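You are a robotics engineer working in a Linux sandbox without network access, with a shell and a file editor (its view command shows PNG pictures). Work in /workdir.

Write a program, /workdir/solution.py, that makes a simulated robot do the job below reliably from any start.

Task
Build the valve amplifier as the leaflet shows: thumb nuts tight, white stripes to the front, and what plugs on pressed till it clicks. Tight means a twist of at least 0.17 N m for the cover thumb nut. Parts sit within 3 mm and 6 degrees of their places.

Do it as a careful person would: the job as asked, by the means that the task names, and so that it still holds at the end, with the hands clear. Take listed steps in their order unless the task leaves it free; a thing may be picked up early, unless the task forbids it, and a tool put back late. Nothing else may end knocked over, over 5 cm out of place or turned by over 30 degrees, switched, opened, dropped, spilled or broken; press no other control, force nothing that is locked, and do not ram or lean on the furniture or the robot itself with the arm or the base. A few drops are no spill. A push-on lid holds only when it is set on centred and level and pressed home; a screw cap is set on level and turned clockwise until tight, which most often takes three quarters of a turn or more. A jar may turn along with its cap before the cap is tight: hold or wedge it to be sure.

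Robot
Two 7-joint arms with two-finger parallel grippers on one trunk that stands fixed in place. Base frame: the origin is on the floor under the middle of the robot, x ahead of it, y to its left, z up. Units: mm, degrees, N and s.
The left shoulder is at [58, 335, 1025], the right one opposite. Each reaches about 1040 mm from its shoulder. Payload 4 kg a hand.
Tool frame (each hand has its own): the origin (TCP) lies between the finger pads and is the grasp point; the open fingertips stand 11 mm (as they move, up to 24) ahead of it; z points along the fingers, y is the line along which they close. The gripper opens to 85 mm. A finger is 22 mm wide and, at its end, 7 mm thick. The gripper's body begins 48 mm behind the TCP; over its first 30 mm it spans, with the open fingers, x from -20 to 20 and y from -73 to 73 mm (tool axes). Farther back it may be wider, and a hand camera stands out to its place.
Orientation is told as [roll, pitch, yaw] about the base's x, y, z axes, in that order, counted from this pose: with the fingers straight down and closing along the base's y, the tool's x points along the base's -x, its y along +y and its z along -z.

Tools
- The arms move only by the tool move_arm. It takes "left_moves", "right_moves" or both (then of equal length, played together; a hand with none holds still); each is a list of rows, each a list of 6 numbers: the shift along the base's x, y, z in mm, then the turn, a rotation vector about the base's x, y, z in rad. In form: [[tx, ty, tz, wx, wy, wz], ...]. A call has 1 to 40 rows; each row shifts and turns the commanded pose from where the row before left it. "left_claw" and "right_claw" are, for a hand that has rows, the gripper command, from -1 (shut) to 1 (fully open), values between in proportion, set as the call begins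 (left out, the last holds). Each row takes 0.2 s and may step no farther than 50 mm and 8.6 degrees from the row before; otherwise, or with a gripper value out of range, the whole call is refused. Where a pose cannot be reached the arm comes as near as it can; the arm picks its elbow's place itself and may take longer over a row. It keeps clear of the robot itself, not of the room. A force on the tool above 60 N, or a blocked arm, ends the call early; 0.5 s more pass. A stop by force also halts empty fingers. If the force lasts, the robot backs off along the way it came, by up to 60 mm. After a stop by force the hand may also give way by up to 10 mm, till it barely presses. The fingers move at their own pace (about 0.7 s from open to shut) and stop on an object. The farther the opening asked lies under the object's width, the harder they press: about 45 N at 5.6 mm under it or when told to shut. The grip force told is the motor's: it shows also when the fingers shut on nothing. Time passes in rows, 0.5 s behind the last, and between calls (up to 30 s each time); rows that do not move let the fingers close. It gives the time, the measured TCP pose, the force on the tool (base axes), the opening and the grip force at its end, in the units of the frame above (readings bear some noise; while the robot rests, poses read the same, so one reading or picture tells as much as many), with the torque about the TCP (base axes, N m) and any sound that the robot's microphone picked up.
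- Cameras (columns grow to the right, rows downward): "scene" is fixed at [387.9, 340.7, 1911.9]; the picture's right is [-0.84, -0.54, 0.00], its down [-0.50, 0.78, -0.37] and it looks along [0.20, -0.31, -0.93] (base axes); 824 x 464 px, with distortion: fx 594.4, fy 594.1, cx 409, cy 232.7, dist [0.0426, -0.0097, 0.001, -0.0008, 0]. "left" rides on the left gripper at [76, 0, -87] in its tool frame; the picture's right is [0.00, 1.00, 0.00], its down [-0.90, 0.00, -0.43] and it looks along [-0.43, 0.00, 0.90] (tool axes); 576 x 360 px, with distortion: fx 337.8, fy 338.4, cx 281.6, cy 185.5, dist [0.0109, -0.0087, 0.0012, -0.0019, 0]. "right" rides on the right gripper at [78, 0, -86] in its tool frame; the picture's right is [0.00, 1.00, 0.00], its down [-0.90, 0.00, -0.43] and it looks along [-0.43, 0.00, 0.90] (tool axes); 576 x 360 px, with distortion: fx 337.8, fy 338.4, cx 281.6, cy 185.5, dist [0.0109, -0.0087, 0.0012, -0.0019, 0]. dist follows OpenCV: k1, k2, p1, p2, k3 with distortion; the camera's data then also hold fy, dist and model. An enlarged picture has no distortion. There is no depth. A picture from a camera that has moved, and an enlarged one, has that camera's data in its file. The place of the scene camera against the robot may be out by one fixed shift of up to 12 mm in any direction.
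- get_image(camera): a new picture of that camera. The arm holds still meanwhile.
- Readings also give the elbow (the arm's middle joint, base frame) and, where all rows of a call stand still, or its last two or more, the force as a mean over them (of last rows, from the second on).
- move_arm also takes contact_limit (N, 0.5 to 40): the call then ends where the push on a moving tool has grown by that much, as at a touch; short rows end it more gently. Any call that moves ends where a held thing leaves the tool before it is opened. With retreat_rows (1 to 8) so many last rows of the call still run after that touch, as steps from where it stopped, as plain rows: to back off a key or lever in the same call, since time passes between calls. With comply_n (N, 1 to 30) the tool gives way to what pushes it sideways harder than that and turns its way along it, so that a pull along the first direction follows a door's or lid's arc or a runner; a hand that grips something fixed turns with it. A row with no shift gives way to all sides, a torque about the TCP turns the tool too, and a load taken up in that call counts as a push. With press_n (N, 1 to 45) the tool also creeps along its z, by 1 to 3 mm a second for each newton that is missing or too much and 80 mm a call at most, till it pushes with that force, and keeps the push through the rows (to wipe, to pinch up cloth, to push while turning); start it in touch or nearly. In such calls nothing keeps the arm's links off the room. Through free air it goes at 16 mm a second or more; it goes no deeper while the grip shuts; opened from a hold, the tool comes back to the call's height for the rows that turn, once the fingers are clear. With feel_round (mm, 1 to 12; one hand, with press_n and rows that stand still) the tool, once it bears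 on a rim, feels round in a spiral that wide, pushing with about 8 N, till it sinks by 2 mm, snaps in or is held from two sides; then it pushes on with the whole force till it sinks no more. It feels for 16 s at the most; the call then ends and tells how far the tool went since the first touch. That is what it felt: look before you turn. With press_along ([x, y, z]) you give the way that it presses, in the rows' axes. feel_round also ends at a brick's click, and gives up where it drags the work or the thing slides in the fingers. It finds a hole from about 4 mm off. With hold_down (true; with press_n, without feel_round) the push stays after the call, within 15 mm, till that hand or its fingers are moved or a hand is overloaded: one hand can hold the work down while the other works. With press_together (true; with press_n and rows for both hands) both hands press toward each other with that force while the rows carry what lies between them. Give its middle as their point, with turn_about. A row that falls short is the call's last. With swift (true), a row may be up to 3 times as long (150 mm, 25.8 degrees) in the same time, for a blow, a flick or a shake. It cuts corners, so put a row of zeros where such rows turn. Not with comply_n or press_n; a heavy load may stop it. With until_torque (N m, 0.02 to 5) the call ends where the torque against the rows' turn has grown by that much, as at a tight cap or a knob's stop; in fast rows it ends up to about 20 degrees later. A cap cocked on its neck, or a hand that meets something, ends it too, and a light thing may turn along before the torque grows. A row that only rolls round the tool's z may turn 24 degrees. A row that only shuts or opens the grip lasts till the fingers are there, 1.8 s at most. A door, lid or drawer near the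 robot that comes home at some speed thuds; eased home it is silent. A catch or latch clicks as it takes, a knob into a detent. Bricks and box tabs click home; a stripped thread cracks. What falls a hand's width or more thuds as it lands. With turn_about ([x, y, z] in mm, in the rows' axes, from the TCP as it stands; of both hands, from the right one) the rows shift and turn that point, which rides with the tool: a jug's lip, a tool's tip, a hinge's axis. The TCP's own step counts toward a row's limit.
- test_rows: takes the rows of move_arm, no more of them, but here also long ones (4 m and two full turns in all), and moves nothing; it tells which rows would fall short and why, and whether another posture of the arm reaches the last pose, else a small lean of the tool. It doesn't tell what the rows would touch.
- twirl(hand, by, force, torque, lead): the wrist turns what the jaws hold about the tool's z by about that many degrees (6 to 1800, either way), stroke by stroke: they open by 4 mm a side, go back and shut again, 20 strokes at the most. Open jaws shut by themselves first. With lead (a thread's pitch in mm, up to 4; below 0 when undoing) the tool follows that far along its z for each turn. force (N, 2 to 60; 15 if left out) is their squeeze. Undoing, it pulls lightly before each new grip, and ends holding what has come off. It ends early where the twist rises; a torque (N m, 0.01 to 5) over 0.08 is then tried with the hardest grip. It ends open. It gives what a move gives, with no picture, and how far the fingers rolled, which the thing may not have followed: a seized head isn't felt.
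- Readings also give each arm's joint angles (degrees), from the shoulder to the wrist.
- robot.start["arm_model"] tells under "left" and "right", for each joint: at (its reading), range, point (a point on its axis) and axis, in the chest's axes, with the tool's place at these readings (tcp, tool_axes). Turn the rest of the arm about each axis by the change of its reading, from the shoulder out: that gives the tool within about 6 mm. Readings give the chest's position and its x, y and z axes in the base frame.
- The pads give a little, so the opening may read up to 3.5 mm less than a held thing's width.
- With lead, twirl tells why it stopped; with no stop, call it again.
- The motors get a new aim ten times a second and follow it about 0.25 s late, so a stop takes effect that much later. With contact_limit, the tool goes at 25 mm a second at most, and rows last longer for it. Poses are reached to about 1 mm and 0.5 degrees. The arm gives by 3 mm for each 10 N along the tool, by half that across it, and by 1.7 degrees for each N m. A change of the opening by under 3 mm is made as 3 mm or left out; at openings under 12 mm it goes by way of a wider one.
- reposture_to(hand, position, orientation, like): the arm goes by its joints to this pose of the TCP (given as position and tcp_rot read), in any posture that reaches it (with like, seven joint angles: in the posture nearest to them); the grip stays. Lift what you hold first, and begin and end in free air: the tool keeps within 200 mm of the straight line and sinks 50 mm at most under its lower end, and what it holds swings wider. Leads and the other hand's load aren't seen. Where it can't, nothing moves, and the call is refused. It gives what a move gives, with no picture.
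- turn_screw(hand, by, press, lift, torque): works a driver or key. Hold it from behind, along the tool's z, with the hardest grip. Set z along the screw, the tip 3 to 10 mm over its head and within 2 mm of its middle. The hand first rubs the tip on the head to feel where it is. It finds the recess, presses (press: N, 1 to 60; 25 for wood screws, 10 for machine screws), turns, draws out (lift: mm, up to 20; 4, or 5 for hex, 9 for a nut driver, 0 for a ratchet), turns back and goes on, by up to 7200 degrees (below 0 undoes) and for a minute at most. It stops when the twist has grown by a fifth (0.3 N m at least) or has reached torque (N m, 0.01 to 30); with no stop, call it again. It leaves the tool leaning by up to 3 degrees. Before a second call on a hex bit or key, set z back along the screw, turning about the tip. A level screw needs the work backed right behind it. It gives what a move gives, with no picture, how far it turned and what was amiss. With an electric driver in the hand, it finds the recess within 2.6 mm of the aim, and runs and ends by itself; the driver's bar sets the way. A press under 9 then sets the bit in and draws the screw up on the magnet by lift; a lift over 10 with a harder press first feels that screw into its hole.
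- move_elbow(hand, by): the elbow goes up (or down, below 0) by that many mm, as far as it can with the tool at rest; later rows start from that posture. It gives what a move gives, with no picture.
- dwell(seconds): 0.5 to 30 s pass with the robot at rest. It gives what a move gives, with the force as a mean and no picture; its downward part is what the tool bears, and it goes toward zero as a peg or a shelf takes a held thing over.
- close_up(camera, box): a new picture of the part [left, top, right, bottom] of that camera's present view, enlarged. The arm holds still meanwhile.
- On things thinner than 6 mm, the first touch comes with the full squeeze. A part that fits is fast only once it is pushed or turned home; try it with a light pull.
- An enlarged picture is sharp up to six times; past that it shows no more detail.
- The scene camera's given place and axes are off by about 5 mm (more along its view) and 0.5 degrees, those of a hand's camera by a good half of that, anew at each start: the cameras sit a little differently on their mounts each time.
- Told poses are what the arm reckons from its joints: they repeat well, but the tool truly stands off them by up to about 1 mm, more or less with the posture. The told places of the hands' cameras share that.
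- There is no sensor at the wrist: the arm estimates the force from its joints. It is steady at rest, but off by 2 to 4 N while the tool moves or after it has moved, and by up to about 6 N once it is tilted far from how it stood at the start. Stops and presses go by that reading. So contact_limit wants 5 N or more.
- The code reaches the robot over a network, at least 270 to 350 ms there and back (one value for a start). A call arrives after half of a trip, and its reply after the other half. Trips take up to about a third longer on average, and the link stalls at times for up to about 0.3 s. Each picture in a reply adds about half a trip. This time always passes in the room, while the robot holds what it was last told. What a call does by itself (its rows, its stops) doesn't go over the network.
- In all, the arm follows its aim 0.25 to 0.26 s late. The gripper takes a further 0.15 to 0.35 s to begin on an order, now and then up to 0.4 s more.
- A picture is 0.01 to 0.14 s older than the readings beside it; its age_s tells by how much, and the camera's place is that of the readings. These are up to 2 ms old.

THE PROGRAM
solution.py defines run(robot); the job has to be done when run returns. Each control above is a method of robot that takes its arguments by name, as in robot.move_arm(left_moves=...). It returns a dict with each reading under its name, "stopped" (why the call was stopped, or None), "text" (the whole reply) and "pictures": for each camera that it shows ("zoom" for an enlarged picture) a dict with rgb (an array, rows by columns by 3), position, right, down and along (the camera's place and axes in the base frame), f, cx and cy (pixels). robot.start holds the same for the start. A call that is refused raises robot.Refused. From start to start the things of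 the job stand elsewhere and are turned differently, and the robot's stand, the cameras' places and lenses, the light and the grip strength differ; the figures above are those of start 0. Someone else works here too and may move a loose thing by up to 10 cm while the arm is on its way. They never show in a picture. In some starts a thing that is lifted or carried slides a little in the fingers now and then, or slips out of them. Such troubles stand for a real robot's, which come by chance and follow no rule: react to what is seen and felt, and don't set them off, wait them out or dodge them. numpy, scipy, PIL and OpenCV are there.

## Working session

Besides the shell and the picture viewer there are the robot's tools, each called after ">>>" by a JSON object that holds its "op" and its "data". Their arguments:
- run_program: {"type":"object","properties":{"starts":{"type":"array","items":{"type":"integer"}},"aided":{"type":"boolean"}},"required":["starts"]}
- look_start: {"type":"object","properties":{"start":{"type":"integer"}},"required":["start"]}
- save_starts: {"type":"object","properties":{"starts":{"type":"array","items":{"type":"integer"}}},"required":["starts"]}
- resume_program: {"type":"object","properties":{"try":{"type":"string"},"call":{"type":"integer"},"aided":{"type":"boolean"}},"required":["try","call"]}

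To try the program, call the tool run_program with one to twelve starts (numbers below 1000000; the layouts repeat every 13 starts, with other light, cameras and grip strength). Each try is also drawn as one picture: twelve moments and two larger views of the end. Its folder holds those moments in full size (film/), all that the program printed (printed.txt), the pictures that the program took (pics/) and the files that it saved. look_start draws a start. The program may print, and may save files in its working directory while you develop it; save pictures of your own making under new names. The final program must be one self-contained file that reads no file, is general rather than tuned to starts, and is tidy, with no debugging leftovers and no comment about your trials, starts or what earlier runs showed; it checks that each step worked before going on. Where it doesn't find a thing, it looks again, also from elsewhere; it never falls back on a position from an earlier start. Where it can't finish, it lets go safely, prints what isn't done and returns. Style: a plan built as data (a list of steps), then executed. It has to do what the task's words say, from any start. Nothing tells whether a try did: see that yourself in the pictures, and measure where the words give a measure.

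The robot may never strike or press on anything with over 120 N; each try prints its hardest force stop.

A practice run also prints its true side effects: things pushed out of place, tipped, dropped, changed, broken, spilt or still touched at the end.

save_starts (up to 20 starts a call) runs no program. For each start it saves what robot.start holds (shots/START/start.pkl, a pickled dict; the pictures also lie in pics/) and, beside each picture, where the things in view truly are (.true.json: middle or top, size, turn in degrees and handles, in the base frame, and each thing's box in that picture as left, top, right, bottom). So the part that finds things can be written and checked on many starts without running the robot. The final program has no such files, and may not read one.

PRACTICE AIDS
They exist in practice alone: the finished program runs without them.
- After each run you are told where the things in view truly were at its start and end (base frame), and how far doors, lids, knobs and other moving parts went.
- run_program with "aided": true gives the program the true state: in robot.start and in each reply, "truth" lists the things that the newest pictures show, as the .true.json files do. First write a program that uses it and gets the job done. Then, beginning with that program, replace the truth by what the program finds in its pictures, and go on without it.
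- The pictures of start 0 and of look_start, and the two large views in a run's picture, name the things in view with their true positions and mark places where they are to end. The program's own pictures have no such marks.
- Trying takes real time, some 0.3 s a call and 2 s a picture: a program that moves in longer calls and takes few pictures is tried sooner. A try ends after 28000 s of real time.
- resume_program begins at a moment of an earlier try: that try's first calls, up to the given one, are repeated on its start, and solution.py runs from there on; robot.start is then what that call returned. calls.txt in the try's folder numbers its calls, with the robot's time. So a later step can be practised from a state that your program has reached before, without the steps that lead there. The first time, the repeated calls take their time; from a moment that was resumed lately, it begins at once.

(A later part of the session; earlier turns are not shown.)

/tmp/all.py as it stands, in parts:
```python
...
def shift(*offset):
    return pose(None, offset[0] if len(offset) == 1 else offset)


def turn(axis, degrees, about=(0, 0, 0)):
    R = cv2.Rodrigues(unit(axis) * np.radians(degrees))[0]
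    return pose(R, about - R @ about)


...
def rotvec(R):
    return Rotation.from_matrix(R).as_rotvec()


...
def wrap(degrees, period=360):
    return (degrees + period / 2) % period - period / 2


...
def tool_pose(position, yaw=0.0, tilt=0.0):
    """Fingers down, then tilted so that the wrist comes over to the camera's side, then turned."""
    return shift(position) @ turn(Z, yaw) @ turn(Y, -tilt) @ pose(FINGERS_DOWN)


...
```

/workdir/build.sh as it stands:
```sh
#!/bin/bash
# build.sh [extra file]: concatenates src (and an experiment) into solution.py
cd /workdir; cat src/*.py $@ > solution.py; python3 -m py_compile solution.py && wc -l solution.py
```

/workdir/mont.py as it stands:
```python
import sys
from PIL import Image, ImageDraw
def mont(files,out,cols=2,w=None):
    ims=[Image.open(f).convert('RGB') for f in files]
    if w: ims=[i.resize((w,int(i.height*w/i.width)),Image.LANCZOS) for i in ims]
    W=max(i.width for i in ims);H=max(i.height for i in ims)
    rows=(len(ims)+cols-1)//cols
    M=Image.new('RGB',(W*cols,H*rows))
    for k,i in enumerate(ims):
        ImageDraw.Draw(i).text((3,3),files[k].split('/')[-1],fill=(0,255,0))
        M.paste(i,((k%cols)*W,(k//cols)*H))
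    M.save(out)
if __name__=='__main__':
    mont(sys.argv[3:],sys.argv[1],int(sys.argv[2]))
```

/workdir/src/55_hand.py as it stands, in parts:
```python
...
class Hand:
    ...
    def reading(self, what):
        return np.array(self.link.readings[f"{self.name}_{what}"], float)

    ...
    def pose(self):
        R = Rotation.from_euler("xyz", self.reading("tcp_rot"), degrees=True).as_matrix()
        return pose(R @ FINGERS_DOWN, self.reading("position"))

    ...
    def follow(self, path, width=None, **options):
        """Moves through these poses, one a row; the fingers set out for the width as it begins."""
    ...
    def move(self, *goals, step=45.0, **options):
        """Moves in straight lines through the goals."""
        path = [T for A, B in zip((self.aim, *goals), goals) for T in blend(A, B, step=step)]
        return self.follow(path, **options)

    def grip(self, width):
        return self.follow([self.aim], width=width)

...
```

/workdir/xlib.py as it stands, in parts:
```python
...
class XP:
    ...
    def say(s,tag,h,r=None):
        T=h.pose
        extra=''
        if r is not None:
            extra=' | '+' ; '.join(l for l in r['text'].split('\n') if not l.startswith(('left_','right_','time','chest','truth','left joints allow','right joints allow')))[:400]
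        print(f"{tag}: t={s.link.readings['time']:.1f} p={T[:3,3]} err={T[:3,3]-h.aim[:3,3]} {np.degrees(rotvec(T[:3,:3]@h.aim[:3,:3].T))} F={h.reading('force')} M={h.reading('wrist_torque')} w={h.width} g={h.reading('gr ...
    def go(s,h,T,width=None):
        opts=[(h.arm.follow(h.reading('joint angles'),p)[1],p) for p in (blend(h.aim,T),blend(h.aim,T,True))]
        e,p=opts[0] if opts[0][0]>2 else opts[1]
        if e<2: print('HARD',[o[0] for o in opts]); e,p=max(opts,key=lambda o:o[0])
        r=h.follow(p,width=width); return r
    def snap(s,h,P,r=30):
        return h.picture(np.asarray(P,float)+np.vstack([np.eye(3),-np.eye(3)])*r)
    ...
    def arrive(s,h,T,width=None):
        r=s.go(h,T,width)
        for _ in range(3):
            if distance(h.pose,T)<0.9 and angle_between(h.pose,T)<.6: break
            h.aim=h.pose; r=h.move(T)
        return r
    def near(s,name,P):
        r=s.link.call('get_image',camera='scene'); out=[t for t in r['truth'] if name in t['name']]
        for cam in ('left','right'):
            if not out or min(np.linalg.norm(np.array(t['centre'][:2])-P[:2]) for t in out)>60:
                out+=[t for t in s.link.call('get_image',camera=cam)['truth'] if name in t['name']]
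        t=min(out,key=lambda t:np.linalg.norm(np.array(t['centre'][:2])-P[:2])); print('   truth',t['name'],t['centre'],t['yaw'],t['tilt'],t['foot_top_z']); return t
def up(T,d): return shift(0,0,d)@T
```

```bash
cd /workdir
cat > e4.py <<'EOF'
import os
def nut_test(x):
    h=x.H['right']
    x.arrive(h,tool_pose((745,-277,876),212,-15),85)
    t=x.near('cover',np.array([745,-277]))
    G=tool_pose((*t['centre'][:2],810-14),180+wrap(t['yaw']-20,90)+20,-15)
    x.arrive(h,up(G,50),85); h.move(G,step=20,contact_limit=10); h.grip(45); h.move(up(G,130))
    P=tool_pose((762,-138,860-14),180,-15)
    x.arrive(h,up(P,60)); x.say('in',h,h.move(up(P,-3),step=5,contact_limit=8)); h.grip(75); h.move(up(h.aim,50))
    x.arrive(h,tool_pose((690,-235,850),196,-22),40)
    t=x.near('nut',np.array([690,-235]))
    G=turn(Y,0)@tool_pose((*t['centre'][:2],761+7),196,-22)@shift(0,0,-23.5)
    x.arrive(h,up(G,30),40); x.say('down',h,h.move(G,step=20,contact_limit=10)); x.say('grip',h,h.grip(0)); h.move(up(G,125))
    c=np.array([762,-138,860.])
    P=tool_pose(c+[0,0,7],196+65,-22)@shift(0,0,-23.5)
    x.say('over',h,x.arrive(h,up(P,16)))
    x.say('in',h,h.move(up(P,3),step=2,contact_limit=6))
    x.near('nut',c[:2])
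    z=h.pose[2,3]-P[2,3]; S=130.
    done=0
    for k in range(15):
        A=up(P,z); n=(8,6,6)[min(k//3,2)]
        path=[A]*3*(k>0)+[up(turn(Z,-S*i/n,c)@A,-S*i/n/360) for i in range(1,n+1)]
        r=h.follow(path,width=0,swift=True); x.say('turn',h,r); z-=S/360
        B=h.aim; A=up(P,z)
        r=h.follow([B]*3+[turn(Z,S*i/6,c)@B for i in range(1,7)],width=40,swift=True)
        if k%3==0: x.say(' back',h,r); x.near('nut',c[:2])
    x.near('cover',c[:2]); x.near('nut',c[:2])
    for k in range(4):
        A=up(P,z); h.follow([A],width=0)
        for i in range(1,14):
            r=h.follow([turn(Z,-10*i,c)@A]); print(k,i,h.reading('wrist_torque'),h.reading('force'),round(np.degrees(rotvec(h.pose[:3,:3]@h.aim[:3,:3].T))[2],1),h.width,[l for l in r['text'].split('\n') if 'sound' in l or 'crack' in l or 'click' in l])
        B=h.aim; h.follow([B]*3+[turn(Z,130*i/6,c)@B for i in range(1,7)],width=40,swift=True)
        x.near('nut',c[:2]); z=max(z-S/360,0)
    x.near('cover',c[:2])
    h.move(shift(-30,0,50)@h.aim)
def plug_test(x,cases):
    h=x.H['left']
    for name,src,dst,gh,off,dyaw,mode in cases:
        print('==',name,off,dyaw,mode)
        x.arrive(h,tool_pose((*src,930),160,-20),50)
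        t=x.near(name,np.array(src))
        rel=160
        G=tool_pose((*t['centre'][:2],776+gh),t['yaw']+90+rel,-20)
        x.arrive(h,up(G,50),50); h.move(G,step=20,contact_limit=10); x.say('grip',h,h.grip(0)); h.move(up(G,150))
        P=tool_pose((dst[0]+off[0],dst[1]+off[1],823+gh),rel+dyaw,-20)
        x.go(h,up(P,103)); x.arrive(h,up(P,17))
        x.near(name,P[:2,3])
        x.say('in',h,h.move(up(P,-3),step=2,contact_limit=6)); print('  height',h.pose[2,3]-P[2,3])
        if mode=='feel':
            x.say('feel',h,h.follow([h.aim]*3,press_n=30,press_along=[0,0,-1],feel_round=4)); print('  height',h.pose[2,3]-P[2,3])
        else:
            for f in mode:
                x.say('press',h,h.follow([h.aim]*5,press_n=f,press_along=[0,0,-1])); print('  height',h.pose[2,3]-P[2,3])
        x.near(name,P[:2,3])
        if h.pose[2,3]-P[2,3]>6:
            for a in (-dyaw/2,-dyaw/2):
                x.say('twist',h,h.follow([turn(Z,a*i/4,h.aim[:3,3])@h.aim for i in range(1,5)]+[turn(Z,a,h.aim[:3,3])@h.aim]*3,press_n=15,press_along=[0,0,-1])); print('  height',h.pose[2,3]-P[2,3])
            x.say('feel',h,h.follow([h.aim]*3,press_n=40,press_along=[0,0,-1],feel_round=4)); print('  height',h.pose[2,3]-P[2,3])
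            x.near(name,P[:2,3])
        x.snap(h,[*dst,830],30)
        h.grip(45); h.move(shift(-20,10,80)@h.aim)
def knob_test(x):
    h=x.H['right']
    x.arrive(h,tool_pose((539,-320,850),180,0),45)
    t=x.near('knob',np.array([539,-320]))
    G=tool_pose((*t['centre'][:2],761+5+23.5),t['yaw']+90+180,0)
    x.arrive(h,up(G,30),45); h.move(G,step=20,contact_limit=10); x.say('grip',h,h.grip(0)); h.move(up(G,100))
    P=tool_pose((628,-78,811+5+23.5),180,0)
    x.go(h,up(P,50)); x.arrive(h,up(P,21)); x.snap(h,[628,-78,825],30)
    x.say('in',h,h.move(up(P,-3),step=2,contact_limit=6)); print('  height',h.pose[2,3]-P[2,3])
    for f in (8,15,22,30,40):
        x.say('press',h,h.follow([h.aim]*5,press_n=f,press_along=[0,0,-1])); print('  height',h.pose[2,3]-P[2,3])
    x.near('knob',P[:2,3])
    for a in (5,5,5,-10,-10,-10,15):
        x.say('turn',h,h.move(turn(Z,a,h.aim[:3,3])@h.aim)); 
        if a==5: x.near('knob',P[:2,3])
    x.near('knob',P[:2,3])
    h.grip(45); h.move(up(h.aim,60)); x.near('knob',P[:2,3]); x.snap(h,[628,-78,825],30)
    x.arrive(h,tool_pose((813,-491,830),170,-30),45)
    t=x.near('fuse',np.array([813,-491]))
    v=x.snap(h,t['centre'],30)
    pickle.dump((v,h.pose),open('fuse.pkl','wb')) if 0 else None
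def run(robot):
    x=XP(robot); S=int(os.getcwd().split('start')[-1])
    if S==1: nut_test(x)
    if S==14: plug_test(x,[('capacitor',(575,335),(762,32),45,(0,0),0,(8,15,22,30,40)),('capacitor',(735,195),(762,-72),45,(1.5,0),0,(10,20,40)),('power',(575,265),(688,102),55,(0,0),8,(10,20,40))])
    if S==40: plug_test(x,[('capacitor',(575,335),(762,32),45,(0,2.5),0,'feel'),('rectifier',(735,335),(688,-20),65,(0,0),4,(10,20,40)),('driver',(575,195),(626,102),38,(0,0),16,(10,20,40))])
    if S==27: knob_test(x)
EOF
./build.sh xlib.py e4.py
```

```text
799 solution.py
```

>>> {"op": "run_program", "data": {"starts": [1,14,27,40], "aided": true}}

```text
start 1: the program crashed; ended at 186 s after 68 calls; force stops 0; side effects: va nut0 is still touched; picture: runs/012_start1/film.png
truly, at the start (base frame, mm): amplifier chassis middle [700.0, -20.0, 816.0], turned -90.0 degrees; transformer cover middle [745.0, -277.0, 785.0], turned -58.0 degrees; transformer cover middle [784.0, -387.0, 785.0], turned -73.0 degrees; rectifier valve middle [735.0, 335.0, 815.0], turned -65.0 degrees; power valve middle [575.0, 265.0, 808.0], turned -120.0 degrees; power valve middle [655.0, 335.0, 808.0], turned -80.0 degrees; power valve middle [655.0, 195.0, 808.0], turned -50.0 degrees; power valve middle [735.0, 265.0, 808.0], turned -105.0 degrees; driver valve middle [575.0, 195.0, 798.0], turned -125.0 degrees; driver valve middle [655.0, 265.0, 798.0], turned -70.0 degrees; filter capacitor middle [735.0, 195.0, 799.0], turned -60.0 degrees; filter capacitor middle [575.0, 335.0, 799.0], turned -115.0 degrees; cover thumb nut middle [690.0, -235.0, 768.0], turned -90.0 degrees; cover thumb nut middle [690.0, -303.0, 768.0], turned -90.0 degrees; fuse carrier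 middle [813.0, -491.0, 759.0], turned 154.0 degrees; pointer knob middle [539.0, -320.0, 770.0], turned -92.0 degrees
truly, at the end (base frame, mm): amplifier chassis middle [700.0, -20.0, 816.0], turned -90.0 degrees; transformer cover middle [761.0, -140.0, 835.0], turned -90.0 degrees; transformer cover middle [784.0, -387.0, 785.0], turned -73.0 degrees; rectifier valve middle [735.0, 335.0, 815.0], turned -65.0 degrees; power valve middle [575.0, 265.0, 808.0], turned -120.0 degrees; power valve middle [655.0, 335.0, 808.0], turned -80.0 degrees; power valve middle [655.0, 195.0, 808.0], turned -50.0 degrees; power valve middle [735.0, 265.0, 808.0], turned -105.0 degrees; driver valve middle [575.0, 195.0, 798.0], turned -125.0 degrees; driver valve middle [655.0, 265.0, 798.0], turned -70.0 degrees; filter capacitor middle [735.0, 195.0, 799.0], turned -60.0 degrees; filter capacitor middle [575.0, 335.0, 799.0], turned -115.0 degrees; cover thumb nut middle [762.0, -138.0, 867.0], turned 125.0 degrees; cover thumb nut middle [690.0, -303.0, 768.0], turned -90.0 degrees; fuse carrier middle [813.0, -491.0, 759.0], turned 154.0 degrees; pointer knob middle [539.0, -320.0, 770.0], turned -92.0 degrees
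[762.0, -138.0, 869.0] 86.0 0 [862.0, 876.0]
turn: t=142.7 p=[ 756.4 -132.9  890.3] err=[ 0.18 -1.54 -0.53] [ 0.3  -0.35 -0.51] F=[-5.3 -1.6 -0.2] M=[ 0.06 -0.17 -0.01] w=24.1 g=52.1 | 
turn: t=151.4 p=[ 756.6 -133.1  888.7] err=[ 0.38 -1.74 -1.77] [ 0.18 -0.21 -0.09] F=[ 0.4 -3.9 -1.3] M=[ 0.   -0.05  0.  ] w=24.1 g=52.5 | 
turn: t=160.1 p=[ 756.4 -132.7  888.8] err=[ 0.18 -1.34 -1.31] [ 0.32 -0.22 -0.25] F=[-3.  -4.2 -0.9] M=[-0.05 -0.24  0.44] w=24.1 g=53.3 | 
 back: t=164.5 p=[ 761.3 -147.1  888.5] err=[ 0.68 -0.41 -1.61] [0.06 0.37 0.25] F=[-0.9 -0.6 -1.1] M=[ 0.1  -0.17 -0.04] w=40.1 g=0.1 | 
   truth cover thumb nut [762.0, -138.0, 868.0] 40.0 0 [861.0, 875.0]
turn: t=169.4 p=[ 756.8 -133.3  887.8] err=[ 0.58 -1.94 -1.94] [ 0.24 -0.28 -0.25] F=[ 0.2 -3.7 -0.2] M=[-0.12 -0.17  0.14] w=24.1 g=52.9 | 
turn: t=178.6 p=[ 756.5 -132.9  887.7] err=[ 0.28 -1.54 -1.68] [ 0.32 -0.22 -0.25] F=[-3.7 -2.8 -0.7] M=[-0.36 -0.31  0.  ] w=24.1 g=52.4 | 
   truth cover thumb nut [762.0, -138.0, 867.0] 131.0 0 [860.0, 874.0]
   truth cover thumb nut [762.0, -138.0, 867.0] 131.0 0 [860.0, 874.0]
Traceback (most recent call last):
  File "solution.py", line 591, in call
    reply = getattr(self.robot, name)(**arguments)
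Refused: row 1 steps farther than a row can; nothing moved

The above exception was the direct cause of the following exception:

Traceback (most recent call last):
  File "solution.py", line 796, in run
    if S==1: nut_test(x)
             ~~~~~~~~^^^
  File "solution.py", line 742, in nut_test
    r=h.follow([turn(Z,-10*i,c)@A]); print(k,i,h.reading('wrist_torque'),h.reading('force'),round(np.degrees(rotvec(h.pose[:3,:3]@h.aim[:3,:3].T))[2],1),h.width,[l for l in r['text'].split('\n') if 'sound' in l or 'crack' in l or 'click' in l])
  File "solution.py", line 645, in follow
    reply = self.link.call("move_arm", **{f"{self.name}_moves": rows}, **options)
  File "solution.py", line 593, in call
    raise Trouble(f"{name} was refused: {refusal}") from refusal
<run_path>.Trouble: move_arm was refused: row 1 steps farther than a row can; nothing moved

start 14: the program ran to its end; ended at 113 s after 67 calls; force stops 0; side effects: none; picture: runs/012_start14/film.png
truly, at the start (base frame, mm): amplifier chassis middle [700.0, -20.0, 816.0], turned -90.0 degrees; transformer cover middle [745.0, -277.0, 785.0], turned -58.0 degrees; transformer cover middle [784.0, -387.0, 785.0], turned -73.0 degrees; rectifier valve middle [735.0, 335.0, 815.0], turned -65.0 degrees; power valve middle [575.0, 265.0, 808.0], turned -120.0 degrees; power valve middle [655.0, 335.0, 808.0], turned -80.0 degrees; power valve middle [655.0, 195.0, 808.0], turned -50.0 degrees; power valve middle [735.0, 265.0, 808.0], turned -105.0 degrees; driver valve middle [575.0, 195.0, 798.0], turned -125.0 degrees; driver valve middle [655.0, 265.0, 798.0], turned -70.0 degrees; filter capacitor middle [735.0, 195.0, 799.0], turned -60.0 degrees; filter capacitor middle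 [575.0, 335.0, 799.0], turned -115.0 degrees; cover thumb nut middle [690.0, -235.0, 768.0], turned -90.0 degrees; cover thumb nut middle [690.0, -303.0, 768.0], turned -90.0 degrees; fuse carrier middle [813.0, -491.0, 759.0], turned 154.0 degrees; pointer knob middle [539.0, -320.0, 770.0], turned -92.0 degrees
truly, at the end (base frame, mm): amplifier chassis middle [700.0, -20.0, 816.0], turned -90.0 degrees; transformer cover middle [745.0, -277.0, 785.0], turned -58.0 degrees; transformer cover middle [784.0, -387.0, 785.0], turned -73.0 degrees; rectifier valve middle [735.0, 335.0, 815.0], turned -65.0 degrees; power valve middle [688.0, 102.0, 856.0], turned -83.0 degrees; power valve middle [655.0, 335.0, 808.0], turned -80.0 degrees; power valve middle [655.0, 195.0, 808.0], turned -50.0 degrees; power valve middle [735.0, 265.0, 808.0], turned -105.0 degrees; driver valve middle [575.0, 195.0, 798.0], turned -125.0 degrees; driver valve middle [655.0, 265.0, 798.0], turned -70.0 degrees; filter capacitor middle [762.0, -72.0, 847.0], turned -91.0 degrees; filter capacitor middle [762.0, 32.0, 847.0], turned -90.0 degrees; cover thumb nut middle [690.0, -235.0, 768.0], turned -90.0 degrees; cover thumb nut middle [690.0, -303.0, 768.0], turned -90.0 degrees; fuse carrier middle [813.0, -491.0, 759.0], turned 154.0 degrees; pointer knob middle [539.0, -320.0, 770.0], turned -92.0 degrees
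8. ] err=[0. 0. 0.] [0. 0. 0.] F=[-16.8   6.8  38.7] M=[0.45 0.52 0.13] w=30.0 g=38.9 | 
  height 0.0
   truth filter capacitor [762.0, 32.0, 847.0] -90.0 0 [812.0, 883.0]
== capacitor (1.5, 0) 0 (10, 20, 40)
   truth filter capacitor [735.0, 195.0, 799.0] -60.0 0 [764.0, 835.0]
grip: t=55.2 p=[734.7 194.4 821.8] err=[-0.3 -0.6  0.8] [ 0.33 -0.25  0.1 ] F=[ 1.1  0.7 -0.9] M=[0.09 0.29 0.01] w=30.0 g=38.3 | 
HARD [-90.0, -90.0]
HARD [np.float64(-4.143279989057506), -90.0]
   truth filter capacitor [764.0, -73.0, 863.0] -91.0 1 [828.0, 899.0]
in: t=68.2 p=[763.7 -72.1 879.4] err=[0. 0. 0.] [0. 0. 0.] F=[-0.3  0.4 -1.6] M=[ 0.1   0.1  -0.01] w=30.0 g=39.1 | stopped in row 6 (left hand): the force on the tool changed by as much as was asked; the commanded pose now lies on the row's line, as far along as the tool got
  height 11.399999999999977
press: t=70.1 p=[762.2 -71.5 869.9] err=[0. 0. 0.] [0. 0. 0.] F=[-7.2  2.4  5.4] M=[0.29 0.11 0.09] w=30.0 g=38.6 | heard: snap
  height 1.8999999999999773
press: t=71.9 p=[762.1 -71.5 869.9] err=[0. 0. 0.] [0. 0. 0.] F=[-12.3   5.5  19. ] M=[0.42 0.38 0.08] w=30.0 g=38.6 | 
  height 1.8999999999999773
press: t=73.9 p=[763.1 -71.7 867.8] err=[0. 0. 0.] [0. 0. 0.] F=[-19.6  10.6  36.5] M=[0.5  0.64 0.19] w=30.0 g=39.3 | 
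  height -0.20000000000004547
   truth filter capacitor [762.0, -72.0, 847.0] -91.0 0 [812.0, 883.0]
== power (0, 0) 8 (10, 20, 40)
   truth power valve [575.0, 265.0, 808.0] -120.0 0 [764.0, 853.0]
grip: t=91.0 p=[575.1 264.8 831.4] err=[ 0.1 -0.2  0.4] [-0.24  0.29  0.06] F=[ 0.9 -0.6 -0.7] M=[0.21 0.21 0.16] w=28.3 g=39.2 | 
   truth power valve [687.0, 102.0, 871.0] -83.0 1 [826.0, 916.0]
in: t=101.5 p=[688.4 101.8 880.8] err=[0. 0. 0.] [0. 0. 0.] F=[ 0.4  0.  -0.8] M=[0.06 0.09 0.01] w=28.3 g=38.8 | stopped in row 10 (left hand): the force on the tool changed by as much as was asked; the commanded pose now lies on the row's line, as far along as the tool got
  height 2.7999999999999545
press: t=103.3 p=[688.6 101.7 880.6] err=[0. 0. 0.] [0. 0. 0.] F=[-1.2  0.7  9.6] M=[ 0.13  0.2  -0.03] w=28.3 g=38.6 | 
  height 2.6000000000000227
press: t=105.3 p=[688.9 101.5 880.1] err=[0. 0. 0.] [0. 0. 0.] F=[-5.9  2.2 20. ] M=[ 0.25  0.44 -0.02] w=28.3 g=38.8 | 
  height 2.1000000000000227
press: t=107.2 p=[688.6 102.  879.1] err=[0. 0. 0.] [0. 0. 0.] F=[-15.6   4.9  39.8] M=[0.41 0.52 0.07] w=28.3 g=38.7 | heard: snap
  height 1.1000000000000227
   truth power valve [688.0, 102.0, 856.0] -83.0 0 [812.0, 901.0]

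start 27: the program ran to its end; ended at 56 s after 41 calls; force stops 1, the hardest at 60 N; side effects: none; picture: runs/012_start27/film.png
truly, at the start (base frame, mm): amplifier chassis middle [700.0, -20.0, 816.0], turned -90.0 degrees; transformer cover middle [745.0, -277.0, 785.0], turned -58.0 degrees; transformer cover middle [784.0, -387.0, 785.0], turned -73.0 degrees; rectifier valve middle [735.0, 335.0, 815.0], turned -65.0 degrees; power valve middle [575.0, 265.0, 808.0], turned -120.0 degrees; power valve middle [655.0, 335.0, 808.0], turned -80.0 degrees; power valve middle [655.0, 195.0, 808.0], turned -50.0 degrees; power valve middle [735.0, 265.0, 808.0], turned -105.0 degrees; driver valve middle [575.0, 195.0, 798.0], turned -125.0 degrees; driver valve middle [655.0, 265.0, 798.0], turned -70.0 degrees; filter capacitor middle [735.0, 195.0, 799.0], turned -60.0 degrees; filter capacitor middle [575.0, 335.0, 799.0], turned -115.0 degrees; cover thumb nut middle [690.0, -235.0, 768.0], turned -90.0 degrees; cover thumb nut middle [690.0, -303.0, 768.0], turned -90.0 degrees; fuse carrier middle [813.0, -491.0, 759.0], turned 154.0 degrees; pointer knob middle [539.0, -320.0, 770.0], turned -92.0 degrees
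truly, at the end (base frame, mm): amplifier chassis middle [700.0, -20.0, 816.0], turned -90.0 degrees; transformer cover middle [745.0, -277.0, 785.0], turned -58.0 degrees; transformer cover middle [784.0, -387.0, 785.0], turned -73.0 degrees; rectifier valve middle [735.0, 335.0, 815.0], turned -65.0 degrees; power valve middle [575.0, 265.0, 808.0], turned -120.0 degrees; power valve middle [655.0, 335.0, 808.0], turned -80.0 degrees; power valve middle [655.0, 195.0, 808.0], turned -50.0 degrees; power valve middle [735.0, 265.0, 808.0], turned -105.0 degrees; driver valve middle [575.0, 195.0, 798.0], turned -125.0 degrees; driver valve middle [655.0, 265.0, 798.0], turned -70.0 degrees; filter capacitor middle [735.0, 195.0, 799.0], turned -60.0 degrees; filter capacitor middle [575.0, 335.0, 799.0], turned -115.0 degrees; cover thumb nut middle [690.0, -235.0, 768.0], turned -90.0 degrees; cover thumb nut middle [690.0, -303.0, 768.0], turned -90.0 degrees; fuse carrier middle [813.0, -491.0, 759.0], turned 154.0 degrees; pointer knob middle [628.0, -78.0, 825.0], turned -96.0 degrees
 line, as far along as the tool got
  height 4.5
press: t=25.2 p=[628.  -77.8 843.9] err=[0. 0. 0.] [0. 0. 0.] F=[-0.7 -1.   8.6] M=[-0.09  0.13 -0.21] w=25.6 g=51.4 | 
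  height 4.399999999999977
press: t=27.0 p=[628.  -77.8 843.9] err=[0. 0. 0.] [0. 0. 0.] F=[-3.5 -2.2 15.8] M=[-0.14  0.2  -0.22] w=25.6 g=51.3 | 
  height 4.399999999999977
press: t=28.8 p=[628.  -77.8 843.8] err=[0. 0. 0.] [0. 0. 0.] F=[-6.1 -3.5 23. ] M=[-0.2   0.27 -0.19] w=25.6 g=51.6 | 
  height 4.2999999999999545
press: t=30.6 p=[627.9 -78.1 842.7] err=[0. 0. 0.] [0. 0. 0.] F=[-9.7 -7.8 29.1] M=[ 0.01  0.27 -0.14] w=25.6 g=51.5 | heard: snap
  height 3.2000000000000455
press: t=32.5 p=[628.  -78.2 842.3] err=[0. 0. 0.] [0. 0. 0.] F=[-14.2  -9.8  40.3] M=[ 0.04  0.23 -0.16] w=25.6 g=51.8 | 
  height 2.7999999999999545
   truth pointer knob [628.0, -78.0, 824.0] -90.0 0 [814.0, 833.0]
turn: t=34.0 p=[629.6 -78.2 838. ] err=[ 1.6 -0.  -4.3] [-0.11  0.09 -0.8 ] F=[-7.3 -4.9 30.8] M=[-0.37  0.37 -0.15] w=25.6 g=51.2 | 
   truth pointer knob [628.0, -78.0, 824.0] -90.0 0 [814.0, 833.0]
turn: t=35.4 p=[630.2 -77.9 835.8] err=[ 2.2  0.3 -6.5] [ 0. -0. -1.] F=[-6.2 -3.9 29. ] M=[-0.43  0.41 -0.31] w=25.2 g=52.1 | 
   truth pointer knob [628.0, -78.0, 824.0] -90.0 0 [814.0, 833.0]
turn: t=36.9 p=[630.7 -77.5 834.8] err=[ 2.7  0.7 -7.5] [-0.24  0.14 -1.  ] F=[-5.3 -2.2 27.2] M=[-0.41  0.28 -0.39] w=25.6 g=52.0 | 
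   truth pointer knob [628.0, -78.0, 824.0] -90.0 0 [814.0, 833.0]
turn: t=38.7 p=[632.  -77.4 836.3] err=[0. 0. 0.] [0. 0. 0.] F=[0.1 0.8 1.7] M=[-0.27  0.04  0.08] w=25.2 g=51.7 | heard: pop ; stops so far: 1, the hardest at 60 N ; stopped in row 2 (right hand): the force on the tool passed its limit at 60 N (the readings are from after the stop); the commanded pose is now the measured one
turn: t=39.9 p=[632.  -78.3 835.9] err=[ 0.  -0.9 -0.4] [-0.  -0.1  0.3] F=[ 2.  -0.3  3.9] M=[-0.33  0.34  0.  ] w=25.2 g=52.0 | stops so far: 1, the hardest at 60 N
turn: t=41.1 p=[632.2 -78.8 835.9] err=[ 0.2 -1.4 -0.4] [-0.12 -0.08  0.2 ] F=[ 0.9 -0.7  2.7] M=[-0.38  0.4  -0.07] w=25.2 g=52.0 | stops so far: 1, the hardest at 60 N
turn: t=42.3 p=[631.9 -77.8 836.1] err=[-0.1 -0.4 -0.2] [-0.09 -0.21  0.2 ] F=[0.4 0.8 2.6] M=[-0.36  0.09  0.13] w=25.2 g=51.2 | stops so far: 1, the hardest at 60 N
   truth pointer knob [628.0, -78.0, 825.0] -96.0 0 [815.0, 834.0]
   truth pointer knob [628.0, -78.0, 825.0] -96.0 0 [815.0, 834.0]
   truth fuse carrier [813.0, -491.0, 759.0] 154.0 90 [748.0, 770.0]

start 40: the program ran to its end; ended at 106 s after 58 calls; force stops 0; side effects: none; picture: runs/012_start40/film.png
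truly, at the start (base frame, mm): amplifier chassis middle [700.0, -20.0, 816.0], turned -90.0 degrees; transformer cover middle [745.0, -277.0, 785.0], turned -58.0 degrees; transformer cover middle [784.0, -387.0, 785.0], turned -73.0 degrees; rectifier valve middle [735.0, 335.0, 815.0], turned -65.0 degrees; power valve middle [575.0, 265.0, 808.0], turned -120.0 degrees; power valve middle [655.0, 335.0, 808.0], turned -80.0 degrees; power valve middle [655.0, 195.0, 808.0], turned -50.0 degrees; power valve middle [735.0, 265.0, 808.0], turned -105.0 degrees; driver valve middle [575.0, 195.0, 798.0], turned -125.0 degrees; driver valve middle [655.0, 265.0, 798.0], turned -70.0 degrees; filter capacitor middle [735.0, 195.0, 799.0], turned -60.0 degrees; filter capacitor middle [575.0, 335.0, 799.0], turned -115.0 degrees; cover thumb nut middle [690.0, -235.0, 768.0], turned -90.0 degrees; cover thumb nut middle [690.0, -303.0, 768.0], turned -90.0 degrees; fuse carrier middle [813.0, -491.0, 759.0], turned 154.0 degrees; pointer knob middle [539.0, -320.0, 770.0], turned -92.0 degrees
truly, at the end (base frame, mm): amplifier chassis middle [700.0, -20.0, 816.0], turned -90.0 degrees; transformer cover middle [745.0, -277.0, 785.0], turned -58.0 degrees; transformer cover middle [784.0, -387.0, 785.0], turned -73.0 degrees; rectifier valve middle [688.0, -20.0, 863.0], turned -86.0 degrees; power valve middle [575.0, 265.0, 808.0], turned -120.0 degrees; power valve middle [655.0, 335.0, 808.0], turned -80.0 degrees; power valve middle [655.0, 195.0, 808.0], turned -50.0 degrees; power valve middle [735.0, 265.0, 808.0], turned -105.0 degrees; driver valve middle [668.0, 99.0, 836.0], turned -88.0 degrees; driver valve middle [655.0, 265.0, 798.0], turned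 -70.0 degrees; filter capacitor middle [735.0, 195.0, 799.0], turned -60.0 degrees; filter capacitor middle [762.0, 32.0, 849.0], turned -86.0 degrees; cover thumb nut middle [690.0, -235.0, 768.0], turned -90.0 degrees; cover thumb nut middle [690.0, -303.0, 768.0], turned -90.0 degrees; fuse carrier middle [813.0, -491.0, 759.0], turned 154.0 degrees; pointer knob middle [539.0, -320.0, 770.0], turned -92.0 degrees
 went since the first touch: [-2.8, -0.4, 0.5] ; stopped in row 3 (left hand): it sank and bears again, or is held from two sides; the commanded pose is now the measured one
  height 2.6000000000000227
   truth filter capacitor [761.0, 32.0, 849.0] -90.0 3 [813.0, 886.0]
== rectifier (0, 0) 4 (10, 20, 40)
   truth rectifier valve [735.0, 335.0, 815.0] -65.0 0 [764.0, 867.0]
grip: t=52.2 p=[735.2 335.1 841.2] err=[0.2 0.1 0.2] [-0.07 -0.31  0.07] F=[-0.4 -0.8  0.7] M=[ 0.08 -0.04  0.13] w=35.3 g=52.0 | 
   truth rectifier valve [688.0, -21.0, 879.0] -86.0 0 [827.0, 931.0]
in: t=61.7 p=[688.4 -20.1 890.6] err=[0. 0. 0.] [0. 0. 0.] F=[-0.3 -1.3  1.9] M=[0.18 0.11 0.13] w=35.3 g=52.3 | stopped in row 10 (left hand): the force on the tool changed by as much as was asked; the commanded pose now lies on the row's line, as far along as the tool got
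  height 2.6000000000000227
press: t=63.6 p=[688.5 -20.1 890.5] err=[0. 0. 0.] [0. 0. 0.] F=[-1.8  0.1  9.7] M=[0.33 0.26 0.14] w=35.3 g=51.8 | 
  height 2.5
press: t=65.5 p=[688.7 -20.2 890.3] err=[0. 0. 0.] [0. 0. 0.] F=[-5.4  2.3 19.9] M=[0.44 0.5  0.13] w=35.3 g=51.9 | 
  height 2.2999999999999545
press: t=67.3 p=[688.4 -19.5 889.4] err=[0. 0. 0.] [0. 0. 0.] F=[-14.4   6.9  39.3] M=[0.56 0.53 0.24] w=35.3 g=51.8 | heard: snap
  height 1.3999999999999773
   truth rectifier valve [688.0, -20.0, 863.0] -86.0 0 [812.0, 915.0]
== driver (0, 0) 16 (10, 20, 40)
   truth driver valve [575.0, 195.0, 798.0] -125.0 0 [764.0, 833.0]
grip: t=85.2 p=[574.7 194.4 814.3] err=[-0.3 -0.6  0.3] [-0.14  0.02  0.07] F=[-0.4 -0.7  0.6] M=[ 0.21 -0.04  0.14] w=30.7 g=52.2 | 
   truth driver valve [625.0, 102.0, 862.0] -74.0 0 [827.0, 897.0]
in: t=94.7 p=[626.4 102.3 871.9] err=[0. 0. 0.] [0. 0. 0.] F=[-0.5 -0.9  0.6] M=[ 0.06 -0.2   0.23] w=30.7 g=51.4 | stopped in row 6 (left hand): the force on the tool changed by as much as was asked; the commanded pose now lies on the row's line, as far along as the tool got
  height 10.899999999999977
press: t=96.6 p=[626.9 102.  871.9] err=[0. 0. 0.] [0. 0. 0.] F=[-2.  -0.3  9.4] M=[ 0.13 -0.2   0.14] w=30.7 g=51.6 | 
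  height 10.899999999999977
press: t=98.4 p=[630.9 101.7 870.4] err=[0. 0. 0.] [0. 0. 0.] F=[ 1.7 -0.1 19.2] M=[ 0.14 -0.03  0.05] w=30.7 g=52.1 | 
  height 9.399999999999977
press: t=100.3 p=[636.3 101.7 866.9] err=[0. 0. 0.] [0. 0. 0.] F=[ 1.3  3.2 39.5] M=[0.26 0.2  0.04] w=30.7 g=51.9 | 
  height 5.899999999999977
   truth driver valve [640.0, 100.0, 851.0] -77.0 26 [811.0, 891.0]
```

```bash
cd /workdir; ls -lt --time-style=full-iso runs | head -5
```

```text
total 56
drwxr-xr-x 4 agent agent 4096 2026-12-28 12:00:04.024014061 +0000 012_start1
drwxr-xr-x 4 agent agent 4096 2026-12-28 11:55:05.080003135 +0000 012_start14
drwxr-xr-x 4 agent agent 4096 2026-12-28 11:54:47.476002492 +0000 012_start40
drwxr-xr-x 4 agent agent 4096 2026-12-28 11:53:27.623999573 +0000 012_start27
```

```bash
cd /workdir && for s in 1 14 27 40; do echo "#### $s"; sed 's/; the commanded pose.*//; s/err=\[0. 0. 0.\] \[0. 0. 0.\]//' runs/012_start$s/printed.txt | cut -c1-300 | head -$([ $s = 1 ] && echo 26 || echo 18); done; tail -12 runs/012_start40/printed.txt | cut -c1-300
```

```text
#### 1
   truth transformer cover [745.0, -277.0, 785.0] -58.0 0 [761.0, 810.0]
in: t=23.7 p=[ 761.9 -137.6  846.2] err=[-0.1  0.4  3.2] [-0.29 -0.2  -0.08] F=[-0.6  1.5  2.4] M=[-0.32 -0.17  0.11] w=56.1 g=51.6 | 
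   truth cover thumb nut [690.0, -235.0, 768.0] -90.0 0 [761.0, 775.0]
down: t=36.3 p=[ 681.4 -237.6  789. ] err=[-0.14 -0.17 -0.79] [-0.06 -0.12 -0.04] F=[-0.4  0.1  0.5] M=[ 0.   -0.08  0.1 ] w=40.1 g=0.1 | 
grip: t=38.1 p=[ 681.2 -237.7  789.6] err=[-0.34 -0.27 -0.19] [-0.06 -0.12 -0.04] F=[-0.4  0.1  0.9] M=[ 0.01 -0.07  0.1 ] w=25.5 g=53.2 | 
over: t=44.6 p=[ 760.3 -146.7  904.3] err=[-0.32 -0.01 -0.49] [ 0.26  0.33 -0.15] F=[-0.5 -1.1 -0.4] M=[ 0.03 -0.06  0.08] w=25.5 g=52.9 | 
in: t=47.0 p=[ 760.6 -146.9  894.8] err=[-0.02 -0.21  3.01] [ 0.23  0.15 -0.22] F=[-2.  -2.   4.4] M=[ 0.24  0.04 -0.04] w=25.5 g=52.7 | 
   truth cover thumb nut [762.0, -138.0, 873.0] -25.0 0 [866.0, 880.0]
turn: t=51.0 p=[ 756.2 -132.9  894.1] err=[-0.02 -1.54 -0.34] [-0.04 -0.41 -0.09] F=[-0.3 -3.8 -4.4] M=[-0.14  0.08  0.05] w=25.5 g=52.9 | 
 back: t=55.9 p=[ 760.9 -148.4  893.6] err=[ 0.28 -1.71 -0.84] [-0.06  0.29  0.21] F=[-0.7 -0.3  0. ] M=[ 0.08 -0.14 -0.1 ] w=40.5 g=0.0 | 
   truth cover thumb nut [762.0, -138.0, 873.0] -154.0 0 [866.0, 880.0]
turn: t=60.8 p=[ 756.9 -133.7  894. ] err=[ 0.68 -2.34 -0.08] [ 0.11 -0.28 -0.39] F=[ 0.8 -3.9 -1.4] M=[ 0.16 -0.33  0.3 ] w=24.1 g=52.5 | 
turn: t=70.2 p=[ 756.5 -133.1  894. ] err=[ 0.28 -1.74  0.28] [-0.08 -0.07 -0.2 ] F=[ 1.4 -2.9  0.2] M=[-0.11 -0.01  0.14] w=24.1 g=52.8 | 
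turn: t=79.2 p=[ 757.1 -133.5  893.6] err=[ 0.88 -2.14  0.24] [ 0.2  -0.08 -0.33] F=[ 0.3 -4.4 -0.1] M=[-0.1  -0.09  0.1 ] w=24.1 g=53.1 | 
 back: t=84.5 p=[ 761.  -146.9  893.8] err=[ 0.38 -0.21  0.44] [-0.06  0.29  0.31] F=[ 0.3 -0.3 -0.5] M=[ 0.05 -0.05  0.06] w=40.1 g=0.0 | 
   truth cover thumb nut [762.0, -138.0, 871.0] 175.0 0 [864.0, 878.0]
turn: t=89.4 p=[ 756.4 -132.8  893.4] err=[ 0.18 -1.44  0.41] [ 0.2  -0.08 -0.43] F=[-3.  -3.1 -0.1] M=[-0.19 -0.13 -0.05] w=24.1 g=52.7 | 
turn: t=98.1 p=[ 756.3 -132.7  892.5] err=[ 0.08 -1.34 -0.13] [ 0.2  -0.07 -0.13] F=[-4.2 -2.2 -0.4] M=[-0.03 -0.11  0.09] w=24.1 g=52.5 | 
turn: t=106.7 p=[ 756.3 -132.8  892.6] err=[ 0.08 -1.44  0.33] [ 0.2  -0.07 -0.03] F=[-2.7 -2.4 -0.1] M=[-0.21 -0.04  0.04] w=24.1 g=52.5 | 
 back: t=110.8 p=[ 761.  -147.5  891.3] err=[ 0.38 -0.81 -0.97] [-0.04  0.38  0.25] F=[-0.6 -0.1  0.2] M=[0.07 0.   0.07] w=40.1 g=0.0 | 
   truth cover thumb nut [762.0, -138.0, 870.0] 130.0 0 [863.0, 877.0]
turn: t=115.9 p=[ 756.2 -132.7  891.7] err=[-0.02 -1.34 -0.21] [ 0.18 -0.21 -0.29] F=[-2.4 -1.3 -0.4] M=[-0.16 -0.19  0.03] w=24.1 g=53.2 | 
turn: t=124.6 p=[ 756.6 -133.   891. ] err=[ 0.38 -1.64 -0.55] [ 0.2  -0.08 -0.43] F=[-2.6 -4.3 -0.8] M=[-0.07 -0.21  0.21] w=24.1 g=52.7 | 
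turn: t=133.4 p=[ 756.3 -132.8  890.3] err=[ 0.08 -1.44 -0.89] [ 0.27 -0.01 -0.23] F=[-1.2 -4.2 -1. ] M=[-0.11 -0.12  0.04] w=24.1 g=53.1 | 
 back: t=137.7 p=[ 760.6 -147.4  890.7] err=[-0.02 -0.71 -0.49] [0.34 0.23 0.01] F=[-1.2 -1.6  0.1] M=[ 0.19 -0.19  0.08] w=40.1 g=0.1 | 
   truth cover thumb nut [762.0, -138.0, 869.0] 86.0 0 [862.0, 876.0]
#### 14
== capacitor (0, 0) 0 (8, 15, 22, 30, 40)
   truth filter capacitor [575.0, 335.0, 799.0] -115.0 0 [764.0, 835.0]
grip: t=15.4 p=[574.9 334.5 821. ] err=[-0.1 -0.5  0. ] [ 0.    0.14 -0.03] F=[ 1.4 -0.2 -2.2] M=[0.03 0.14 0.09] w=30.0 g=38.5 | 
   truth filter capacitor [761.0, 32.0, 863.0] -91.0 0 [828.0, 899.0]
in: t=27.9 p=[761.9  32.2 870.5]  F=[ 0.7 -1.1  0. ] M=[0.23 0.23 0.16] w=30.0 g=38.5 | stopped in row 10 (left hand): the force on the tool changed by as much as was asked
  height 2.5
press: t=29.8 p=[762.3  32.1 870.4]  F=[ 0.  -1.   7.4] M=[0.15 0.23 0.09] w=30.0 g=38.6 | 
  height 2.3999999999999773
press: t=31.7 p=[762.3  32.1 870.3]  F=[-2.7  0.  13.8] M=[0.23 0.36 0.09] w=30.0 g=39.0 | 
  height 2.2999999999999545
press: t=33.6 p=[762.6  31.8 870.2]  F=[-6.4  1.6 21.3] M=[0.26 0.45 0.09] w=30.0 g=38.4 | 
  height 2.2000000000000455
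press: t=35.4 p=[762.4  32.1 869.2]  F=[-11.5   4.5  28.6] M=[0.39 0.51 0.15] w=30.0 g=38.7 | heard: snap
  height 1.2000000000000455
press: t=37.3 p=[762.6  31.9 868. ]  F=[-16.8   6.8  38.7] M=[0.45 0.52 0.13] w=30.0 g=38.9 | 
  height 0.0
   truth filter capacitor [762.0, 32.0, 847.0] -90.0 0 [812.0, 883.0]
== capacitor (1.5, 0) 0 (10, 20, 40)
#### 27
   truth pointer knob [539.0, -320.0, 770.0] -92.0 0 [761.0, 780.0]
grip: t=11.8 p=[ 538.7 -319.8  789.7] err=[-0.3  0.2  0.2] [-0.11 -0.2   0.1 ] F=[1.9 2.8 2. ] M=[-0.48  0.19  0.16] w=25.6 g=52.2 | 
in: t=23.4 p=[628.  -77.8 844. ]  F=[1.1 0.  3. ] M=[-0.07  0.1  -0.19] w=25.6 g=52.6 | stopped in row 11 (right hand): the force on the tool changed by as much as was asked
  height 4.5
press: t=25.2 p=[628.  -77.8 843.9]  F=[-0.7 -1.   8.6] M=[-0.09  0.13 -0.21] w=25.6 g=51.4 | 
  height 4.399999999999977
press: t=27.0 p=[628.  -77.8 843.9]  F=[-3.5 -2.2 15.8] M=[-0.14  0.2  -0.22] w=25.6 g=51.3 | 
  height 4.399999999999977
press: t=28.8 p=[628.  -77.8 843.8]  F=[-6.1 -3.5 23. ] M=[-0.2   0.27 -0.19] w=25.6 g=51.6 | 
  height 4.2999999999999545
press: t=30.6 p=[627.9 -78.1 842.7]  F=[-9.7 -7.8 29.1] M=[ 0.01  0.27 -0.14] w=25.6 g=51.5 | heard: snap
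  height 3.2000000000000455
press: t=32.5 p=[628.  -78.2 842.3]  F=[-14.2  -9.8  40.3] M=[ 0.04  0.23 -0.16] w=25.6 g=51.8 | 
  height 2.7999999999999545
   truth pointer knob [628.0, -78.0, 824.0] -90.0 0 [814.0, 833.0]
turn: t=34.0 p=[629.6 -78.2 838. ] err=[ 1.6 -0.  -4.3] [-0.11  0.09 -0.8 ] F=[-7.3 -4.9 30.8] M=[-0.37  0.37 -0.15] w=25.6 g=51.2 | 
   truth pointer knob [628.0, -78.0, 824.0] -90.0 0 [814.0, 833.0]
turn: t=35.4 p=[630.2 -77.9 835.8] err=[ 2.2  0.3 -6.5] [ 0. -0. -1.] F=[-6.2 -3.9 29. ] M=[-0.43  0.41 -0.31] w=25.2 g=52.1 | 
#### 40
== capacitor (0, 2.5) 0 feel
   truth filter capacitor [575.0, 335.0, 799.0] -115.0 0 [764.0, 835.0]
grip: t=16.1 p=[574.7 335.8 820.9] err=[-0.3  0.8 -0.1] [0.14 0.28 0.27] F=[-2.1 -0.7  1.3] M=[ 0.16 -0.27  0.26] w=30.0 g=51.3 | 
   truth filter capacitor [762.0, 33.0, 863.0] -90.0 0 [828.0, 899.0]
in: t=25.4 p=[761.8  33.2 870. ]  F=[-1.  -2.1  2. ] M=[ 0.06 -0.09  0.15] w=30.0 g=51.3 | stopped in row 10 (left hand): the force on the tool changed by as much as was asked
  height 2.0
feel: t=34.1 p=[759.   32.8 870.6]  F=[-0.7 -2.   2.9] M=[0.16 0.07 0.19] w=30.0 g=52.1 | the left tool went since the first touch: [-2.8, -0.4, 0.5] ; stopped in row 3 (left hand): it sank and bears again, or is held from two sides
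  height 2.6000000000000227
   truth filter capacitor [761.0, 32.0, 849.0] -90.0 3 [813.0, 886.0]
== rectifier (0, 0) 4 (10, 20, 40)
   truth rectifier valve [735.0, 335.0, 815.0] -65.0 0 [764.0, 867.0]
grip: t=52.2 p=[735.2 335.1 841.2] err=[0.2 0.1 0.2] [-0.07 -0.31  0.07] F=[-0.4 -0.8  0.7] M=[ 0.08 -0.04  0.13] w=35.3 g=52.0 | 
   truth rectifier valve [688.0, -21.0, 879.0] -86.0 0 [827.0, 931.0]
in: t=61.7 p=[688.4 -20.1 890.6]  F=[-0.3 -1.3  1.9] M=[0.18 0.11 0.13] w=35.3 g=52.3 | stopped in row 10 (left hand): the force on the tool changed by as much as was asked
  height 2.6000000000000227
press: t=63.6 p=[688.5 -20.1 890.5]  F=[-1.8  0.1  9.7] M=[0.33 0.26 0.14] w=35.3 g=51.8 | 
  height 2.5
press: t=65.5 p=[688.7 -20.2 890.3]  F=[-5.4  2.3 19.9] M=[0.44 0.5  0.13] w=35.3 g=51.9 | 
   truth driver valve [575.0, 195.0, 798.0] -125.0 0 [764.0, 833.0]
grip: t=85.2 p=[574.7 194.4 814.3] err=[-0.3 -0.6  0.3] [-0.14  0.02  0.07] F=[-0.4 -0.7  0.6] M=[ 0.21 -0.04  0.14] w=30.7 g=52.2 | 
   truth driver valve [625.0, 102.0, 862.0] -74.0 0 [827.0, 897.0]
in: t=94.7 p=[626.4 102.3 871.9] err=[0. 0. 0.] [0. 0. 0.] F=[-0.5 -0.9  0.6] M=[ 0.06 -0.2   0.23] w=30.7 g=51.4 | stopped in row 6 (left hand): the force on the tool changed by as much as was asked; the commanded pose now lies on the row's line, as far along as the tool got
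  height 10.899999999999977
press: t=96.6 p=[626.9 102.  871.9] err=[0. 0. 0.] [0. 0. 0.] F=[-2.  -0.3  9.4] M=[ 0.13 -0.2   0.14] w=30.7 g=51.6 | 
  height 10.899999999999977
press: t=98.4 p=[630.9 101.7 870.4] err=[0. 0. 0.] [0. 0. 0.] F=[ 1.7 -0.1 19.2] M=[ 0.14 -0.03  0.05] w=30.7 g=52.1 | 
  height 9.399999999999977
press: t=100.3 p=[636.3 101.7 866.9] err=[0. 0. 0.] [0. 0. 0.] F=[ 1.3  3.2 39.5] M=[0.26 0.2  0.04] w=30.7 g=51.9 | 
  height 5.899999999999977
   truth driver valve [640.0, 100.0, 851.0] -77.0 26 [811.0, 891.0]
```

```bash
cd /workdir && ls runs/012_start27/pics runs/012_start14/pics | grep -i zoom | grep png; python3 mont.py view/m.png 3 $(ls runs/012_start27/pics/*zoom*.png runs/012_start14/pics/*zoom*.png runs/012_start40/pics/*zoom*.png)
```

```text
028_zoom.png
055_zoom.png
079_zoom.png
015_zoom.png
040_zoom.png
048_zoom.png
```

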